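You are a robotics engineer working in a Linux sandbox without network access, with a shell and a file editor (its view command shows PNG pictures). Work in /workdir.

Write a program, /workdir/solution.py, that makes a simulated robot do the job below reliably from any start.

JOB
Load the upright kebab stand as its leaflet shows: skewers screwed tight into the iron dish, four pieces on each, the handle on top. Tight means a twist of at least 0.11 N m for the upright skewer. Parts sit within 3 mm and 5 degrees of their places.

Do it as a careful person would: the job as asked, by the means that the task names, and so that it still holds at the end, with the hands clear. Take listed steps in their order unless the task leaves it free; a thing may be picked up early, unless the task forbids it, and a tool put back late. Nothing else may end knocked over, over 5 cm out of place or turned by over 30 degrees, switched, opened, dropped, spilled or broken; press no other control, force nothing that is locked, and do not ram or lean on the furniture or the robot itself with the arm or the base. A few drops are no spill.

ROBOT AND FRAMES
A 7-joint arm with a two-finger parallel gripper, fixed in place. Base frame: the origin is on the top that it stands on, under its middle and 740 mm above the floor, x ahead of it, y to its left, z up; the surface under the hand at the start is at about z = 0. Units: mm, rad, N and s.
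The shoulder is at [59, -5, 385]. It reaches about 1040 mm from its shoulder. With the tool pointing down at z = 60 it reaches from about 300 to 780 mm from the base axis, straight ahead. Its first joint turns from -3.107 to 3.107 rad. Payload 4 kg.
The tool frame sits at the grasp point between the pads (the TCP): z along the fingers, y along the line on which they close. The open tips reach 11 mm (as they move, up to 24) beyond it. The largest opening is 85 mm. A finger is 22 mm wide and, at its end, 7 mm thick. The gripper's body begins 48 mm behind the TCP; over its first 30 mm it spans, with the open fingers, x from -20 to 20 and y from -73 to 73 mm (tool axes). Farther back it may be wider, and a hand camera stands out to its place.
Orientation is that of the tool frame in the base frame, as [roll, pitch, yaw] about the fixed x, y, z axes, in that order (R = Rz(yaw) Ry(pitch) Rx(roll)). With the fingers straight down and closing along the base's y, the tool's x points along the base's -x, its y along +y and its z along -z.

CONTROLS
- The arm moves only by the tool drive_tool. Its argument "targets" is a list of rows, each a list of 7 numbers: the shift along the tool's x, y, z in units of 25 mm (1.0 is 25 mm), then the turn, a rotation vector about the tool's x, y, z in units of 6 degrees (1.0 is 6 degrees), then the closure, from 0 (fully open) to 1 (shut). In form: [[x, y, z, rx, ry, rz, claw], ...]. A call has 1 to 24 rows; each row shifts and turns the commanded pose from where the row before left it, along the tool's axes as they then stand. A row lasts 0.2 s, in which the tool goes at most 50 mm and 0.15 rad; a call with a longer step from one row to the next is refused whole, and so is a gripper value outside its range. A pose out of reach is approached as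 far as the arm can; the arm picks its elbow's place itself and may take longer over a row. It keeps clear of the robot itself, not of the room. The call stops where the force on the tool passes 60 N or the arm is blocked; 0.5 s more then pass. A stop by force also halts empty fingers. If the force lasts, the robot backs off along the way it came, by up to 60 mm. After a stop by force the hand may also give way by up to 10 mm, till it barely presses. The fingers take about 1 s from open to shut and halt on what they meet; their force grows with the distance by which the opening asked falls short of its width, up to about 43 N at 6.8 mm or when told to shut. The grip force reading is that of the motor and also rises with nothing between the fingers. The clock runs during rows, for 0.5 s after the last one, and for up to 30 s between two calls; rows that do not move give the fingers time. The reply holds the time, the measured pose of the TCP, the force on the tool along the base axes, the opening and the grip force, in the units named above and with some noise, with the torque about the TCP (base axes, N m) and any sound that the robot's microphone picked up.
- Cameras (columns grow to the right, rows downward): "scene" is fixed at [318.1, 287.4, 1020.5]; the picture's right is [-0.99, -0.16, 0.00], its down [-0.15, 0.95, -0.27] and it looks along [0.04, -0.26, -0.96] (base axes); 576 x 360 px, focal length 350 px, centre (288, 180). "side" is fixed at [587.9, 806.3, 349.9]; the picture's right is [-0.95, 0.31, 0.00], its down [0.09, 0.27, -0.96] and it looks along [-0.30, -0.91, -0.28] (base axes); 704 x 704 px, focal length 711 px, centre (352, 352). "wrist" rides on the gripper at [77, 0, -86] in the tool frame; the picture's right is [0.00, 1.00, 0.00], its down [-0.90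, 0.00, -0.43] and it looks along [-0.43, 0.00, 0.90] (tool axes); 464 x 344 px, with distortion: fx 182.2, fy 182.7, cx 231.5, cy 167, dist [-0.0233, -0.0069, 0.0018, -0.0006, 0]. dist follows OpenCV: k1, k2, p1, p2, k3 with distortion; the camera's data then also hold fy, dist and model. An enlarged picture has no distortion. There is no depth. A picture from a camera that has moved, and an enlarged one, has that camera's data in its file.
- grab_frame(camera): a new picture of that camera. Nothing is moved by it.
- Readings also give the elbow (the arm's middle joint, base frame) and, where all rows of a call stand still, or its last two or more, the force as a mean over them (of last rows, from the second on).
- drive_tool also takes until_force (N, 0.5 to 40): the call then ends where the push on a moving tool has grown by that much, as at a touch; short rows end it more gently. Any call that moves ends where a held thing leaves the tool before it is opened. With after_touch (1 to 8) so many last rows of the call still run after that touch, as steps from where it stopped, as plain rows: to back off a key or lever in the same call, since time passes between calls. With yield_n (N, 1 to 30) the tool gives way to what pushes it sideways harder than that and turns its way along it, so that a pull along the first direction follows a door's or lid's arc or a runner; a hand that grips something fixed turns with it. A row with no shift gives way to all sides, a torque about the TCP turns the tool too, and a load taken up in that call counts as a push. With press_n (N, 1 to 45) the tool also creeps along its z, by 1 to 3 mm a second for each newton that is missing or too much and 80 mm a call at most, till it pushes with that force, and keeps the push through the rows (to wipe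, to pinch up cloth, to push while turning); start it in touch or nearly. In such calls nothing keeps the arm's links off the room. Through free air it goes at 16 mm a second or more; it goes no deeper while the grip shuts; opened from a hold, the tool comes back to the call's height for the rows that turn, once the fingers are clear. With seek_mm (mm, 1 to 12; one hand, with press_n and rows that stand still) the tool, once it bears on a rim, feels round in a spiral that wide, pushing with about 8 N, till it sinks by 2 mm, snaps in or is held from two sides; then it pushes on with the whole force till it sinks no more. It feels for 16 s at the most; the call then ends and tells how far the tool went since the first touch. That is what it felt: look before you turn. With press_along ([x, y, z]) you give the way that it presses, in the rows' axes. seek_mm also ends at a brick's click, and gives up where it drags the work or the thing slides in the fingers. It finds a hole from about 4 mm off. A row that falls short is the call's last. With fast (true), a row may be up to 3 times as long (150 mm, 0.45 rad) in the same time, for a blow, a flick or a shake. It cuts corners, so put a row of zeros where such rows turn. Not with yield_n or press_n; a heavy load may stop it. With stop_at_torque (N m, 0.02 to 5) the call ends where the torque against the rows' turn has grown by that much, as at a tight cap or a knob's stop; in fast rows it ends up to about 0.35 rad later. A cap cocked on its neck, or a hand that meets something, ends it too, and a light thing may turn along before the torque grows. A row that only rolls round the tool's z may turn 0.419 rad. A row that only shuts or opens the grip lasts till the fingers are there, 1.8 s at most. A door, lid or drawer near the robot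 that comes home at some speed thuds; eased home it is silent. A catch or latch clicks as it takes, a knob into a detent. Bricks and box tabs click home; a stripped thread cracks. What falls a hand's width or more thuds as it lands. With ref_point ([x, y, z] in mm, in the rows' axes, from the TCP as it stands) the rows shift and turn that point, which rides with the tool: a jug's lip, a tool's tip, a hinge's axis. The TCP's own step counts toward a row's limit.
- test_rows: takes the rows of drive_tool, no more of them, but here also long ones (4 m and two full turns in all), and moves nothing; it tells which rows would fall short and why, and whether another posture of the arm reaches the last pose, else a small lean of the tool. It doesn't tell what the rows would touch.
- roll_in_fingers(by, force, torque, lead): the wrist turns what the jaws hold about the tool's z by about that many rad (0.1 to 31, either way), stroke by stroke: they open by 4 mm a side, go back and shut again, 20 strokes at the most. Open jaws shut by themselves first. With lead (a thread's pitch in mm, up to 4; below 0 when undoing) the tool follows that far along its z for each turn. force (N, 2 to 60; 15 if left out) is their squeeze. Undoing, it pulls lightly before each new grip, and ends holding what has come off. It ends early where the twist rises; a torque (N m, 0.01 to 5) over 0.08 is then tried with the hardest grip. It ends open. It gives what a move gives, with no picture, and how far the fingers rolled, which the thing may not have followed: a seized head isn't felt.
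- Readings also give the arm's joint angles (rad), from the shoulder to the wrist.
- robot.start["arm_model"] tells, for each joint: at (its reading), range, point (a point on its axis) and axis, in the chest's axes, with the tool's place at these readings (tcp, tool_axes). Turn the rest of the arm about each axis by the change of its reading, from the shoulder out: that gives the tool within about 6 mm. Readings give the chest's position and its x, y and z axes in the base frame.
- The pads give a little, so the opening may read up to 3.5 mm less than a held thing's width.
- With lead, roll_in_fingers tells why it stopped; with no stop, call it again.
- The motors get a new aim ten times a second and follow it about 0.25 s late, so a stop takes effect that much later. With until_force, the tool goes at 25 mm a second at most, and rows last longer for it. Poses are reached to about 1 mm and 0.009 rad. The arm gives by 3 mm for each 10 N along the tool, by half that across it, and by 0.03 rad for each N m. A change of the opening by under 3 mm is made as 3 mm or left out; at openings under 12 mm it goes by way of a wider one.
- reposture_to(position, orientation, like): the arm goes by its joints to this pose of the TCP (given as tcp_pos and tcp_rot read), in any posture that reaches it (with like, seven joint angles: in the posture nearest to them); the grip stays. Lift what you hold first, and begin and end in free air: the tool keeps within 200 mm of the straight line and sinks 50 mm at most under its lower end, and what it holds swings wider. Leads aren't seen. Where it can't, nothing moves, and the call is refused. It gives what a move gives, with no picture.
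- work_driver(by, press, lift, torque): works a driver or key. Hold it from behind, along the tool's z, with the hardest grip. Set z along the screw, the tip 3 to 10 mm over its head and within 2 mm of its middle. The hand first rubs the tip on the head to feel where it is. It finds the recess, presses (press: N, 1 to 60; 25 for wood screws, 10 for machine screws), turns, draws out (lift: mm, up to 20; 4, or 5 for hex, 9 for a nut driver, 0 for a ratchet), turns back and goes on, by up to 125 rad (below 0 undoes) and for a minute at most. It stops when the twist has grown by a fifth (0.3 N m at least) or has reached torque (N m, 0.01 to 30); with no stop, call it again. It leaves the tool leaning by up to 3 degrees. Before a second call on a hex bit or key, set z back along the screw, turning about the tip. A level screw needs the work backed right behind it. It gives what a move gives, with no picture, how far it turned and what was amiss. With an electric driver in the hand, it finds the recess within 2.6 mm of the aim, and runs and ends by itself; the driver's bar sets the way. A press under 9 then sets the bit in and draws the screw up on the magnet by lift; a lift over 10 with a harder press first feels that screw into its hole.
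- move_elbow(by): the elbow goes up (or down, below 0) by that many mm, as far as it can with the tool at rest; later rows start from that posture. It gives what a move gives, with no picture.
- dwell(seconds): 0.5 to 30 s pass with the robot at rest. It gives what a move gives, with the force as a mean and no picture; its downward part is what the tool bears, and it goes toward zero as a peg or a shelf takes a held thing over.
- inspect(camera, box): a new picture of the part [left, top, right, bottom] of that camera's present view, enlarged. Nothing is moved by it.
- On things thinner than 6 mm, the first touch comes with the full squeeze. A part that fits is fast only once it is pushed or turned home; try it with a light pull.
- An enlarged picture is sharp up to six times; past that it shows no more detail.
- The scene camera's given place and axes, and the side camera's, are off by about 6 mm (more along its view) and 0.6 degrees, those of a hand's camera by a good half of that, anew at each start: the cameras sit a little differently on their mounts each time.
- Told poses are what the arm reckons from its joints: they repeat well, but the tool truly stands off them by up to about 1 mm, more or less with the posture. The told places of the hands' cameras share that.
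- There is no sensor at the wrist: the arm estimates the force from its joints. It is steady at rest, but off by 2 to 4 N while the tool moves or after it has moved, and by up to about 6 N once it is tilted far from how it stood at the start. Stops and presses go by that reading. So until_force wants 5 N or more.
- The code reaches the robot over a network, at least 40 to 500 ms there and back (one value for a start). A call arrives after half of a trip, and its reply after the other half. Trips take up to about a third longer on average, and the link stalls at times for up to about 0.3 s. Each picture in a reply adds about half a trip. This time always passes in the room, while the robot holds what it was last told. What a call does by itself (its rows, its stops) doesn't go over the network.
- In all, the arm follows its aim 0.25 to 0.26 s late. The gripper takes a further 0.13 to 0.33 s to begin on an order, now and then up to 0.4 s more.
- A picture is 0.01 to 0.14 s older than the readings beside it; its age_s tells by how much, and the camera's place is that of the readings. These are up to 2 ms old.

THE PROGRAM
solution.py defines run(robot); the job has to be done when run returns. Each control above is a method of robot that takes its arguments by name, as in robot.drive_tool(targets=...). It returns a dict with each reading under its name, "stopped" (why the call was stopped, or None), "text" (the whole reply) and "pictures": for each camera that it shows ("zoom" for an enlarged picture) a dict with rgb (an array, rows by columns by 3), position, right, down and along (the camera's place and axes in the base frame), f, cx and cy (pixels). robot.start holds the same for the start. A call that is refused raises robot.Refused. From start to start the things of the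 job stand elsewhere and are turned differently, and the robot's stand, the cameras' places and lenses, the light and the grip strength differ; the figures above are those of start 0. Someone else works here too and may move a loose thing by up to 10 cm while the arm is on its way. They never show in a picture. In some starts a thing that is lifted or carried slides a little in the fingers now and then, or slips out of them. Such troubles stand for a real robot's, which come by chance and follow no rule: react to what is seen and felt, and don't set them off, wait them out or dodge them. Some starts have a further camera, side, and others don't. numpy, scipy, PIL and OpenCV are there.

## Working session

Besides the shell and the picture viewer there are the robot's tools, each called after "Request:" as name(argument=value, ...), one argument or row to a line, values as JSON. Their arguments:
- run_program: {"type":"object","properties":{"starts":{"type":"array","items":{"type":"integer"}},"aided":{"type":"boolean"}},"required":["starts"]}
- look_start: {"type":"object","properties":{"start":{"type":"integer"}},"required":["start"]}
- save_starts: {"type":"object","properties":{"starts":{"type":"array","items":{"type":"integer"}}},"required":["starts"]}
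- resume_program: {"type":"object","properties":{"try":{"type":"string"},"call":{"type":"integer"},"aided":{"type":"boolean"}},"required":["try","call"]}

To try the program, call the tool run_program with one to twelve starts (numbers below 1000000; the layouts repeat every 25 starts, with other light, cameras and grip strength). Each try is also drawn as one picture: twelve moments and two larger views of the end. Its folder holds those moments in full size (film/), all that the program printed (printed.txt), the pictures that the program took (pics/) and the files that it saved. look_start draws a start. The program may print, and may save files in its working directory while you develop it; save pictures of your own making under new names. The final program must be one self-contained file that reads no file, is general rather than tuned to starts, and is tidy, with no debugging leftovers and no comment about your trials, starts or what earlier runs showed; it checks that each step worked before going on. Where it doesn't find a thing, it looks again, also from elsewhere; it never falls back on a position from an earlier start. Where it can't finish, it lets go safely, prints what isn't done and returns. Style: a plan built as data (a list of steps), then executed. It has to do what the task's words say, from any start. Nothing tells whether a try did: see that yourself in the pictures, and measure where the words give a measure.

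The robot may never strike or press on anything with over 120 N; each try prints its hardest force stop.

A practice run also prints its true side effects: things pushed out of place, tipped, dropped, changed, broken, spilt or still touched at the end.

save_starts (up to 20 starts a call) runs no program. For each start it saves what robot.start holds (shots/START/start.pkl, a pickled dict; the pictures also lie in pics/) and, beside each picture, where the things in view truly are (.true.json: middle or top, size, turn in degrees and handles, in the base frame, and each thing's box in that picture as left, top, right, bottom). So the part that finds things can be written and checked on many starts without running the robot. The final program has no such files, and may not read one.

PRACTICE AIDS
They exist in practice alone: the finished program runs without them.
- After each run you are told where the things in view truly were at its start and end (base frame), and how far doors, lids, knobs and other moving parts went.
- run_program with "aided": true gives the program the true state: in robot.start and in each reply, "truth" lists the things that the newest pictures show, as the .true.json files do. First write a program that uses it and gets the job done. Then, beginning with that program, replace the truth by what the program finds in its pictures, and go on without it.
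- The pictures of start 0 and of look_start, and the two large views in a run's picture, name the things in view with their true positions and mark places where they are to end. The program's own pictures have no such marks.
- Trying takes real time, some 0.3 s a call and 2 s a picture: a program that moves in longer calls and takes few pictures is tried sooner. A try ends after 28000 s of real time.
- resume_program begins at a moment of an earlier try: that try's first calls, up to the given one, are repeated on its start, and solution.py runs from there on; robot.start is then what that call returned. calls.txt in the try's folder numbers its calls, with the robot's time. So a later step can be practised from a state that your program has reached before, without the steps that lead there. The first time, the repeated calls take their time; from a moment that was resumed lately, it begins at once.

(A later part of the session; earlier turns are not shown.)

```bash
cd /workdir && wc -l src/*.py ex/*.py && cat src/s0_head.py src/s1_geom.py src/s2_arm.py
```

```text
    13 src/s0_head.py
   179 src/s1_geom.py
   329 src/s2_arm.py
   175 src/s3_view.py
   169 src/s4_fit.py
   120 src/s5_map.py
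   126 src/s6_piece.py
   158 src/s7_parts.py
   385 src/s8_eyes.py
   264 src/s9a_hands.py
   361 src/s9b_job.py
    49 src/s9c_plan.py
    55 ex/base.py
    56 ex/c1.py
    41 ex/dev.py
    36 ex/drops.py
    21 ex/e1.py
    29 ex/e2.py
     7 ex/e3.py
    28 ex/e4.py
    12 ex/e5.py
    20 ex/e6.py
    27 ex/e7.py
    33 ex/grips.py
    20 ex/l1.py
    15 ex/m1.py
  2728 total
"""Loads the upright kebab stand as its leaflet shows.

The scene camera gives a rough map of the counter. The hand camera measures
each part just before it is gripped and again before it is fitted.
"""

import functools
import itertools

import cv2
import numpy as np
from scipy import ndimage, optimize
from scipy.spatial.transform import Rotation


# --------------------------------------------------------------------------
# Geometry
# --------------------------------------------------------------------------

UP = np.array([0.0, 0.0, 1.0])
DEG = np.pi / 180


def unit(v):
    v = np.asarray(v, float)
    return v / np.maximum(np.linalg.norm(v, axis=-1, keepdims=True), 1e-12)


def norm(v):
    return float(np.linalg.norm(v))


def rot(vector):
    return cv2.Rodrigues(np.asarray(vector, float))[0]


def rotvec(matrix):
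    return Rotation.from_matrix(matrix).as_rotvec()


def spin(angle):
    return rot(UP * angle)


def heading(angle):
    return np.array([np.cos(angle), np.sin(angle), 0.0])


def ring(radius, count, phase=0.0):
    return [heading(phase + k * 2 * np.pi / count) * radius for k in range(count)]


def bearing(v):
    return float(np.arctan2(v[1], v[0]))


def wrap(angle, period=2 * np.pi):
    return (angle + period / 2) % period - period / 2


def angle_between(a, b):
    return float(np.arccos(np.clip(unit(a) @ unit(b), -1, 1)))


def swing(a, b):
    """The least rotation that takes direction a to direction b."""
    return rot(unit(np.cross(a, b)) * angle_between(a, b))


def at_height(point, z):
    return np.array([point[0], point[1], z], float)


class Pose:
    """A rigid placement: position p and axes R (columns)."""

    def __init__(self, p=(0, 0, 0), R=None):
        self.p = np.array(p, float)
        self.R = np.eye(3) if R is None else np.array(R, float)

    def __matmul__(self, other):
        return Pose(self.p + self.R @ other.p, self.R @ other.R)

    def __call__(self, points):
        return np.asarray(points, float) @ self.R.T + self.p

    def local(self, points):
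        return (np.asarray(points, float) - self.p) @ self.R

    def inverse(self):
        return Pose(-self.R.T @ self.p, self.R.T)

    def shifted(self, by):
        return Pose(self.p + by, self.R)

    def raised(self, by):
        return self.shifted(UP * by)

    def turned(self, R, about):
        return Pose(about + R @ (self.p - about), R @ self.R)

    def nudged(self, change):
        """Shifted by change[:3] and turned about itself by change[3:]."""
        return Pose(self.p + change[:3], rot(change[3:6]) @ self.R)

    @property
    def axis(self):
        return self.R[:, 2]

    @property
    def yaw(self):
        return bearing(self.R[:, 0])

    @property
    def tilt(self):
        return angle_between(self.axis, UP)


def hand_axes(azimuth, lean=0.0):
    """Tool axes with the fingers down and closing level.

    The camera is on the side of the azimuth; a positive lean moves the wrist
    to that side, so that the camera comes lower.
    """
    x = heading(azimuth)
    return np.column_stack([x, np.cross(-UP, x), -UP]) @ rot([0, -lean, 0])


def hand_at(point, axes, depth=0.0):
    """The tool pose that has the point so deep along its fingers."""
    return Pose(point - axes[:, 2] * depth, axes)


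class Solid:
    """An obstacle: a box, a cylinder or a ring, grown by a margin."""

    def __init__(self, shape, pose, half, grow=0.0):
        self.shape, self.pose, self.grow = shape, pose, grow
        self.half = np.array(half, float)

    def distance(self, points):
        q = self.pose.local(points)
        if self.shape == "box":
            over = np.abs(q) - self.half
        else:
            radial = np.hypot(q[..., 0], q[..., 1]) - self.half[0]
            if self.shape == "ring":
                radial = np.abs(radial) - self.half[1]
            over = np.stack([radial, np.abs(q[..., 2]) - self.half[-1]], -1)
        outside = np.sqrt((np.maximum(over, 0) ** 2).sum(-1))
        return outside + np.minimum(over.max(-1), 0) - self.grow


def post(pose, radius, low, high, grow=0.0):
    """A cylinder along the pose's z axis."""
    return Solid("cylinder", pose @ Pose([0, 0, (low + high) / 2]), [radius, (high - low) / 2], grow)


def block(pose, low, high, grow=0.0):
    low, high = np.array(low, float), np.array(high, float)
    return Solid("box", pose @ Pose((low + high) / 2), (high - low) / 2, grow)


def balls_in_box(low, high, largest=9.0):
    """Balls (x, y, z, radius) that line a box from within."""
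    low, high = np.minimum(low, high), np.maximum(low, high)
    radius = min(largest, (high - low).min() / 2)
    counts = np.ceil((high - low - 2 * radius) / (1.6 * radius) - 1e-6).astype(int) + 1
    index = np.indices(counts).reshape(3, -1).T
    index = index[((index == 0) | (index == counts - 1)).any(1)]
    centres = low + radius + index / np.maximum(counts - 1, 1) * (high - low - 2 * radius)
    return np.column_stack([centres, np.full(len(centres), radius)])


def balls_along(start, end, radius):
    count = int(norm(np.subtract(end, start)) / max(radius, 6)) + 2
    return np.column_stack([np.linspace(start, end, count), np.full(count, radius)])


def clearance(poses, balls, solids, enough=40.0):
    """For each pose, the least gap between the balls it carries and the solids."""
    R = np.array([pose.R for pose in poses])
    p = np.array([pose.p for pose in poses])
    centres = balls[:, :3] @ R.transpose(0, 2, 1) + p[:, None]
    middle = centres.mean(1)
    reach = (np.linalg.norm(balls[:, :3] - balls[:, :3].mean(0), axis=1) + balls[:, 3]).max()
    gaps = np.full(len(poses), enough)
    for solid in solids:
        near = solid.distance(middle) < reach + enough
        if near.any():
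            gaps[near] = np.minimum(gaps[near], (solid.distance(centres[near]) - balls[:, 3]).min(1))
    return gaps


# --------------------------------------------------------------------------
# The arm: reach, the hand's outline, and moves
# --------------------------------------------------------------------------

SHOULDER = np.array([60.0, 0.0, 385.0])
UPPER_ARM, FOREARM, HAND_LENGTH = 420.8, 314.3, 309.5
WRIST_REACH = (255.0, 722.0)
FULL_OPENING = 85.0
PAD_LENGTH, PAD_HALF_WIDTH, PAD_THICKNESS = 37.5, 11.0, 7.0
PALM = 48.0
LOOSENED = "left the tool"
ROBOT_SOLIDS = [
    block(Pose(), [-85, -122, 0], [132, 225, 104]),
    post(Pose([60, 0, 0]), 62, 0, 460),
    post(Pose([-50, 175, 0]), 50, 0, 1200),
]


class Trouble(Exception):
    """An attempt at a step did not work out."""


class Unreachable(Trouble):
    """The hand has no way to a pose."""


def tip_depth(opening):
    """How far the finger tips reach beyond the TCP at this opening."""
    return float(np.sqrt(57.5 ** 2 - (opening / 2 - 5.7) ** 2) - 33.0)


@functools.lru_cache(maxsize=None)
def hand_balls(opening):
    """The hand at this opening, as balls in the tool frame."""
    y, tip = opening / 2, tip_depth(opening)
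    knuckle = 60 + opening * 0.16
    parts = [
        balls_in_box([-20, -42, -104], [20, 42, -62], 20),
        balls_in_box([-20, -24, -70], [20, 24, -PALM]),
        balls_in_box([-54, -20, -122], [-30, 20, -83]),
        balls_in_box([31, -47, -164], [77, 47, -141], 12),
        balls_along([0, 0, -135], [0, 0, -260], 40),
        balls_along([40, 0, -122], [70, 0, -106], 9),
        [[80, 0, -100, 21], [0, 0, -HAND_LENGTH, 62]],
    ]
    for side in (-1, 1):
        parts += [
            balls_in_box([-PAD_HALF_WIDTH, side * y, tip - PAD_LENGTH],
                         [PAD_HALF_WIDTH, side * (y + PAD_THICKNESS), tip]),
            balls_in_box([-7.5, side * (y + 3), tip - 42], [7.5, side * (y + 13), tip - 6]),
            balls_in_box([-16, side * y, tip - 58], [16, side * (y + 31), tip - 40]),
        ]
        for x in (-8, 8):
            parts.append(balls_along([x, side * (y + 23), tip - 52], [x, side * (knuckle - 8), -82], 9))
            parts.append(balls_along([1.5 * x, side * (y + 7), tip - 48], [1.5 * x, side * 13, -75], 8))
    return np.vstack(parts)


def finger_solids(pose, opening):
    """What the fingers hide from the hand camera."""
    y, tip = opening / 2 + 0.3, tip_depth(opening)
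    sides = pose, pose @ Pose(R=spin(np.pi))
    return [block(side, low, high) for side in sides for low, high in (
        ([-12.5, y, tip - 40], [12.5, y + 9, tip + 1.5]),
        ([-9, y, tip - 44], [9, y + 16, tip - 5]),
        ([-18, y + 3, tip - 75], [18, y + 34, tip - 36]))]


def wrist_of(pose):
    return pose.p - pose.axis * HAND_LENGTH


def arm_plane(wrist):
    """Joints 1, 2 and 4 with the elbow on top, the forearm's direction and the elbow's axis."""
    to_wrist = wrist - SHOULDER
    turn, span = bearing(to_wrist), norm(to_wrist)
    elbow = np.arccos(np.clip((span ** 2 - UPPER_ARM ** 2 - FOREARM ** 2) / (2 * UPPER_ARM * FOREARM), -1, 1))
    shoulder = np.arccos(to_wrist[2] / span) - np.arctan2(FOREARM * np.sin(elbow), UPPER_ARM + FOREARM * np.cos(elbow))
    forearm = heading(turn) * np.sin(shoulder + elbow) + UP * np.cos(shoulder + elbow)
    return (turn, shoulder, elbow), forearm, heading(turn + np.pi / 2)


def untwisted_axes(wrist, direction):
    """The tool's axes when it points this way and is not rolled against the forearm."""
    _, forearm, across = arm_plane(wrist)
    x = np.cross(forearm, across)
    return swing(forearm, direction) @ np.column_stack([x, np.cross(forearm, x), forearm])


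def twist_of(pose):
    relative = untwisted_axes(wrist_of(pose), pose.axis).T @ pose.R
    return -bearing(relative[:, 0])


def posture(pose):
    """Joint angles that roughly reach the pose with the elbow on top."""
    (turn, shoulder, elbow), forearm, across = arm_plane(wrist_of(pose))
    hinge = np.cross(forearm, pose.axis)
    side = 1.0 if hinge @ across >= 0 else -1.0
    bend = side * angle_between(forearm, pose.axis)
    roll = np.arctan2(side * hinge @ np.cross(across, forearm), side * hinge @ across)
    roll *= min(1.0, abs(bend) / 0.35)
    return np.array([turn, shoulder, 0.0, elbow, roll, bend, twist_of(pose) - roll])


def reachable(pose, slack=0.0):
    to_wrist = wrist_of(pose) - SHOULDER
    if not WRIST_REACH[0] - slack <= norm(to_wrist) <= WRIST_REACH[1] + slack or norm(to_wrist[:2]) < 170:
        return False
    q = np.abs(posture(pose))
    return bool(q[0] < 2.9 and q[1] < 2.0 and q[5] < 1.9 and q[6] < 2.85 + slack / 40)


def between(start, end):
    """Poses from start to end that keep the wrist in reach and joint 7 within its range."""
    wrists = wrist_of(start), wrist_of(end)
    twists = twist_of(start), twist_of(end)
    turn = abs(twists[1] - twists[0]) + angle_between(start.axis, end.axis)
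    count = int(max(norm(wrists[1] - wrists[0]) / 20, turn / 0.1)) + 1
    nearest = min(260.0, *(norm((w - SHOULDER)[:2]) for w in wrists))
    poses = []
    for s in np.arange(1, count) / count:
        wrist = wrists[0] + s * (wrists[1] - wrists[0]) - SHOULDER
        least = np.sqrt(max(nearest ** 2, WRIST_REACH[0] ** 2 - wrist[2] ** 2))
        wrist[:2] = unit(wrist[:2]) * max(norm(wrist[:2]), least)
        direction = unit(start.axis + s * (end.axis - start.axis))
        axes = untwisted_axes(wrist + SHOULDER, direction) @ spin(-twists[0] - s * (twists[1] - twists[0]))
        poses.append(Pose(wrist + SHOULDER + direction * HAND_LENGTH, axes))
    return poses + [end]


def blend(start, end, share):
    return Pose(start.p + share * (end.p - start.p), start.R @ rot(rotvec(start.R.T @ end.R) * share))


def straight(start, end, step=15.0):
    count = int(max(norm(end.p - start.p) / step, norm(rotvec(start.R.T @ end.R)) / 0.1)) + 1
    return [blend(start, end, (k + 1) / count) for k in range(count)]


class Arm:
    """Moves the hand through the known obstacles and keeps the latest readings."""

    def __init__(self, robot, solids):
        self.robot, self.solids = robot, solids
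        self.load = None
        self.read(robot.start)
        self.asked = min(self.opening, FULL_OPENING)

    @property
    def closure(self):
        return float(1 - self.asked / FULL_OPENING)

    def read(self, reply):
        self.reply = reply
        self.pose = Pose(reply["tcp_pos"], Rotation.from_euler("xyz", reply["tcp_rot"]).as_matrix())
        self.joints = np.array(reply["joint angles"])
        self.opening, self.squeeze = reply["width"], reply["grasp_force"]
        self.force = np.array(reply.get("mean force", reply["contact_force"]))
        self.torque = np.array(reply["wrist_torque"])
        return reply["stopped"]

    def balls(self, opening=None, load=None):
        """The hand, with what it carries."""
        balls = hand_balls(round(min(FULL_OPENING, self.opening if opening is None else opening)))
        load = self.load if load is None else load
        return balls if load is None else np.vstack([balls, load])

    def rows(self, path, step):
        """Rows of drive_tool that follow the path from where the tool is, starting and ending gently."""
        path = [self.pose] + path
        effort = np.cumsum([0.0] + [max(norm(b.p - a.p) / step, norm(rotvec(a.R.T @ b.R)) / 0.135, 1e-6)
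                                    for a, b in zip(path, path[1:])])
        shares = np.ones(int(effort[-1]) + 1)
        if len(shares) > 2 and step > 10:
            shares = np.concatenate([[0.4], shares, [0.4]])
        rows, last = [], self.pose
        for place in np.interp(np.cumsum(shares) / shares.sum() * effort[-1], effort, np.arange(len(path))):
            k = min(int(place), len(path) - 2)
            pose = blend(path[k], path[k + 1], place - k)
            change = last.inverse() @ pose
            rows.append([*(change.p / 25).tolist(), *(rotvec(change.R) / (6 * DEG)).tolist(), self.closure])
            last = pose
        return rows

    def can_follow(self, path):
        """Asks the robot whether its joints allow the path."""
        rows = self.rows(path, 40.0)
        group = len(rows) // 24 + 1
        merged = []
        for first in range(0, len(rows), group):
            change = Pose()
            for row in rows[first:first + group]:
                change = change @ Pose(np.array(row[:3]) * 25, rot(np.array(row[3:6]) * 6 * DEG))
            merged.append([*(change.p / 25).tolist(), *(rotvec(change.R) / (6 * DEG)).tolist(), self.closure])
        reply = self.robot.test_rows(targets=merged)
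        return "would fall short" not in reply

    def drive(self, rows, **guard):
        """Runs the rows; returns why they stopped early, if they did."""
        for part in np.array_split(rows, (len(rows) + 23) // 24):
            stopped = self.read(self.robot.drive_tool(targets=part.tolist(), **guard))
            if stopped:
                break
        if stopped and "passed its limit" in stopped:
            raise Trouble("the hand has struck something")
        if self.load is not None and (stopped and LOOSENED in stopped or not self.gripping()):
            self.grip(self.asked)
            if not self.gripping():
                raise Trouble("the part has slipped out of the fingers")
        return stopped

    def follow(self, path, step=40.0, **guard):
        """Drives along the path; returns why it stopped early, if it did."""
        for _ in range(3):
            stopped = self.drive(self.rows(path, step) + [self.still()] * (0 if guard else 2), **guard)
            if not stopped or LOOSENED not in stopped:
                break
            gone = np.argmin([norm(pose.p - self.pose.p) + 100 * norm(pose.R - self.pose.R) for pose in path])
            path = path[min(gone + 1, len(path) - 1):]
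        return stopped

    def line(self, goal, step=25.0, **guard):
        return self.follow(straight(self.pose, goal), step, **guard)

    def settle(self, goal, point=(0, 0, 0), within=1.2):
        """Takes out the error at this point of the tool's frame, as far as the joints' steps allow."""
        for _ in range(6):
            error = goal(point) - self.pose(point)
            if norm(rotvec(self.pose.R.T @ goal.R)) > 0.015:
                self.follow([goal])
            elif norm(error * [1, 1, 0.5]) > within:
                self.follow([self.pose.shifted(error)])
            else:
                break

    def roll(self, angle, sink=0.0):
        """Turns the tool about its own z and advances along it."""
        count = int(abs(angle) / 0.3) + 1
        row = [0, 0, sink / count / 25, 0, 0, angle / count / (6 * DEG), self.closure]
        return self.drive([row] * count + [self.still()])

    def still(self):
        return [0, 0, 0, 0, 0, 0, self.closure]

    def grip(self, opening):
        """Opens or shuts the fingers. The order is given again if they halt on nothing."""
        self.asked = min(opening, FULL_OPENING)
        for _ in range(4):
            self.read(self.robot.drive_tool(targets=[self.still()] * 3))
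            if abs(self.opening - self.asked) < 1.5 or self.opening > self.asked and self.squeeze > 2.5:
                break

    def gripping(self):
        """Whether something keeps the fingers apart."""
        return self.opening - self.asked + 0.25 * min(self.squeeze, 2.0) > 1.0

    def route(self, goal, margin):
        """A clear path to the goal: the direct one, or else the lowest one that goes over things."""
        balls, solids = self.balls(), self.solids()
        ends = clearance([self.pose, goal], balls, solids)
        for height in (0, 60, 100, 140, 180, 220, 260, 300, 340, 380, 420):
            over = [self.lifted(pose, height) for pose in (self.pose, goal)]
            rise = straight(self.pose, over[0]) if over[0] is not self.pose else []
            fall = straight(over[1], goal) if over[1] is not goal else []
            across = between(*over)
            if not all(reachable(pose, 5) for pose in across + fall):
                continue
            gaps = [clearance(part, balls, solids).min() if part else margin for part in (rise, across, fall)]
            if (gaps[0] >= min(ends[0], 3) - 3 and gaps[2] >= min(ends[1], 3) - 1
                    and gaps[1] >= min(margin, max(ends.min(), 0.4 * margin) - 0.5)):
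                return rise + across + fall
        raise Unreachable("no clear way for the hand")

    @staticmethod
    def lifted(pose, height):
        """The pose raised to this height, drawn inward where the arm would not reach."""
        if pose.p[2] >= height:
            return pose
        pose = pose.raised(height - pose.p[2])
        to_wrist = wrist_of(pose) - SHOULDER
        allowed = np.sqrt(max((WRIST_REACH[1] - 2) ** 2 - to_wrist[2] ** 2, 0))
        return pose.shifted(-heading(bearing(to_wrist)) * max(0, norm(to_wrist[:2]) - allowed))

    def straighten(self):
        """Brings the elbow back on top, with the hand in free air."""
        balls, solids = self.balls(), self.solids()
        for height in (0, 200, 260, 320, 380):
            pose = self.lifted(self.pose, height)
            if clearance([pose.raised(-30)], balls, solids)[0] > 30:
                break
        if pose is not self.pose:
            self.line(pose)
        try:
            self.read(self.robot.reposture_to(position=self.reply["tcp_pos"], orientation=self.reply["tcp_rot"],
                                              like=posture(self.pose).tolist()))
        except self.robot.Refused:
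            pass

    def travel(self, goal, margin=20.0, then=()):
        """Goes to the goal through free air, in a posture from which the poses after it can be reached."""
        for _ in range(5):
            stopped = self.follow(self.way(goal, margin, list(then)))
            if not stopped and norm(self.pose.p - goal.p) < 5:
                return
        raise Unreachable(f"the hand did not arrive ({stopped})")

    def way(self, goal, margin, then):
        """A path to the goal that the joints allow; the posture is changed first if need be."""
        crooked = abs(self.joints[2]) > 0.9 or abs(self.joints[4]) > 2.0
        for prepare in [None][crooked:] + [self.straighten, lambda: self.jump(goal, margin)]:
            if prepare:
                prepare()
            path = self.route(goal, margin)
            if self.can_follow(path + then):
                return path
        raise Unreachable("the arm cannot get there")

    def jump(self, goal, margin):
        """Goes high over the goal and takes up the posture that suits it."""
        high = self.lifted(goal, 330)
        self.follow(self.route(high, margin))
        try:
            self.read(self.robot.reposture_to(position=high.p.tolist(), like=posture(high).tolist(),
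                                              orientation=Rotation.from_matrix(high.R).as_euler("xyz").tolist()))
        except self.robot.Refused as refusal:
            raise Unreachable(f"the arm cannot get there ({refusal})") from refusal
```

```bash
cd /workdir && cat build.py ex/dev.py ex/drops.py ed.py lib.py
```

```text
import glob,sys
def source(extra=()):
    return ''.join(open(f).read() for f in sorted(glob.glob('/workdir/src/s*.py')))+''.join('\n\n'+open(f).read() for f in extra)
if __name__=='__main__':
    open('/workdir/solution.py','w').write(source(sys.argv[1:]))
import pickle, time
STRICT = False
LOG = []
np.set_printoptions(precision=2, suppress=True, linewidth=200)
def short(v):
    if isinstance(v, tuple): return ''
    if isinstance(v, (float, np.floating)): return f'{v:.2f}'
    return str(v)
def note(tag, views, *values):
    line = tag + ' ' + ' '.join(short(v) for v in values)
    with open('log.txt', 'a') as f: f.write(f'{len(LOG)} ' + line + '\n')
    LOG.append(dict(tag=tag, values=values, views=[dict(png=cv2.imencode('.png', v.rgb)[1], told=(v.told.p, v.told.R), mount=(v.mount.p, v.mount.R), hand=(v.hand.p, v.hand.R), w=v.w, raw={k: x for k, x in v.raw.items() if k != 'rgb'}) for v in views]))
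def WORLD(w):
    pp = lambda p: p and (p.p, p.R)
    part = lambda p: (p.name, pp(p.pose), p.doubt)
    return dict(fixed={k: pp(getattr(w, k)) for k in ('dish', 'leaflet', 'rack', 'slate', 'lid')}, loose=[part(p) for p in w.loose], stacks=[[part(p) for p in s] for s in w.stacks])
def TRUTH(job, name):
    if 'truth' not in job.arm.robot.start or True: return ''
    r = job.arm.robot.grab_frame(camera='wrist')
    return [(t['centre'][:2], t['yaw']) for t in r['truth'] if name in t['name']]
ATTEMPTS = 4
_read = Arm.read
USUAL = {'t','tcp_pos','tcp_rot','contact_force','mean force','wrist_torque','width','grasp_force','joint angles','stopped','text','pictures','elbow','chest position','chest axes','arm_model','truth','stops so far','heard',"joints allow a turn about the tool's z of"}
def _reading(self, reply):
    extra = {k: v for k, v in reply.items() if k not in USUAL and not k.startswith('stopped in')}
    if extra or any(w in reply.get('text', '') for w in ('sound', 'thud', 'click', 'crack', 'heard')): note('EXTRA', [], str(extra)[:200], [l for l in reply.get('text', '').splitlines() if any(w in l for w in ('sound', 'thud', 'click', 'crack', 'heard'))])
    if reply['stopped'] and 'changed by as much' not in reply['stopped']: note('STOP', [], reply['stopped'][:200])
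    return _read(self, reply)
Arm.read = _reading
_run = run
_Job = Job.__init__
JOBS = []
def _init(self, robot): JOBS.append(self); _Job(self, robot)
Job.__init__ = _init
def run(robot):
    t0 = time.time()
    try: _run(robot)
    finally:
        j = JOBS[0]; w = j.world
        pickle.dump(dict(log=LOG, tones=j.eyes.hand_tones, world={k: (getattr(w, k).p, getattr(w, k).R) for k in ('dish', 'leaflet', 'rack', 'slate', 'lid') if getattr(w, k)}), open('log.pkl', 'wb'))
        print('real', round(time.time() - t0), 'cpu', round(time.process_time()))
def _run(robot):
    job = Job(robot); world, arm, hands, eyes = job.world, job.arm, job.hands, job.eyes
    for step in PLAN[:3]:
        assert attempt(job, robot, *step)
    rng = np.random.default_rng(int(abs(arm.pose.p[0]) * 100))
    def truth(name):
        t = robot.grab_frame(camera='scene').get('truth', [])
        note('truth', [], [(x['name'], x['centre'], x['size'], x['yaw']) for x in t if name in x['name']].__repr__())
    def fall(part):
        target = world.dish @ Pose(UP * (77 if part.name == 'skewer' else 180))
        move = hands.choose(part, [(0, [target @ Pose(R=spin(t * DEG))]) for t in range(0, 360, 30)])
        hands.take(move); hands.lift()
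        path = arm.route(hands.for_part(move.poses[0]), 20.0)
        arm.follow(path[:int(rng.integers(1, len(path) + 1))])
        note('DROP', [], part.name, hands.held_pose().p, world.dish.local(hands.held_pose().p))
        arm.grip(60); arm.read(robot.dwell(seconds=3))
        job.recover(); truth(part.name)
    def skewer():
        part = eyes.skewer()
        if part.pose.tilt > 20 * DEG:
            if not hands.move_to_slate(part): raise Trouble('no way')
            part = eyes.skewer()
        return part
    def tries(f):
        for _ in range(2):
            try: return f()
            except Trouble as e: note('TROUBLE', [], str(e)); job.recover()
    part = tries(eyes.handle)
    if part:
        tries(lambda: fall(part)); note('LOOK', [eyes.cameras.close(world.lost['handle'], 150) for _ in eyes.looks(world.lost['handle'], 220, (-60, 60))])
        tries(eyes.handle); truth('handle')
    for k in range(3):
        part = tries(skewer)
        if not part: break
        tries(lambda: fall(part))
    tries(skewer); truth('skewer')
def edit(f, pairs):
    f='/workdir/src/'+f if '/' not in f else f
    s=open(f).read()
    for a,b in pairs:
        if isinstance(a,tuple):
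            i=s.index(a[0]); j=s.index(a[1],i) if a[1] else len(s); s=s[:i]+b+s[j:]
        else:
            assert s.count(a)==1,(f,a,s.count(a)); s=s.replace(a,b)
    open(f,'w').write(s)
import sys,pickle,json,glob,time,os
sys.path.insert(0,'/workdir')
from build import source
open('/tmp/_sol.py','w').write(source())
exec(compile(source(),'/tmp/_sol.py','exec'))
from mont import mont
np.set_printoptions(precision=2,suppress=True,linewidth=170)
def start(s):
    st=pickle.load(open(f'/workdir/shots/{s}/start.pkl','rb'))
    tr={}
    for c in ('scene','wrist','side'):
        f=f'/workdir/shots/{s}/pics/000_{c}.true.json'
        if os.path.exists(f):
            for t in json.load(open(f))['things']: tr[(t['name'],tuple(t['centre']))]=t
    return st,list(tr.values())
def bgr(v): return np.ascontiguousarray(v.rgb[...,::-1])
def dots(im,px,col=(0,255,255),r=1,k=1):
    for p in np.asarray(px).reshape(-1,2):
        if np.all(np.abs(p)<1e4): cv2.circle(im,tuple(np.round(((p+.5)*k-.5)*16).astype(int).tolist()),int(r*16),col,-1,cv2.LINE_AA,4)
def label(im,t,at=(4,16),col=(0,255,255),s=.5): cv2.putText(im,str(t),at,0,s,col,1,cv2.LINE_AA)
STARTS=sorted(int(d) for d in os.listdir('/workdir/shots'))
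DATA={int(d.split('start')[1]):d for d in sorted(glob.glob('/workdir/runs/01[34]_start*'))}
def data(s): return pickle.load(open(DATA[s]+'/data.pkl','rb'))
def views(D,tag,mount=Pose()):
    out=[]
    for e in D['log']:
        if e['tag']==tag:
            v=View(e['pic'],mount); v.hand=Pose(e['p'],e['R']); v.blinds=finger_solids(v.hand,e['w']); v.truth=e['truth']; v.w=e['w']; v.q=e['q']; out.append(v)
    return out

def overlay(model,pose,v,k=2,im=None,col=(0,0,255)):
    im=cv2.resize(bgr(v),None,fx=k,fy=k,interpolation=cv2.INTER_CUBIC) if im is None else im
    pts,n=outline(model,pose,v,6); dots(im,v.project(pose(pts)),col,.9,k); return im

def runlog(r):
    d=sorted(glob.glob(f'/workdir/runs/{r}*'))[0]; L=pickle.load(open(d+'/log.pkl','rb'))
    for e in L['log']:
        vs=[]
        for x in e['views']:
            v=View({**x['raw'],'rgb':cv2.imdecode(x['png'],1)},Pose(*x['mount']),Pose(*x['told'])); v.hand=Pose(*x['hand']); v.w=x['w']; v.raw=x['raw']; v.blinds=finger_solids(v.hand,v.w); vs.append(v)
        e['views']=vs
    return L

def mkworld(W):
    w=World()
    for k,v in W['fixed'].items(): setattr(w,k,v and Pose(*v))
    w.loose=[Part(n,Pose(*p),d) for n,p,d in W['loose']]
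    w.stacks=[[Part(n,Pose(*p),d) for n,p,d in s] for s in W['stacks']]
    return w
def sheet(ims,cols,out='v/a.png',w=464):
    mont([cv2.resize(i,(w,int(w*.75)),interpolation=cv2.INTER_AREA) for i in ims],out,cols)
```

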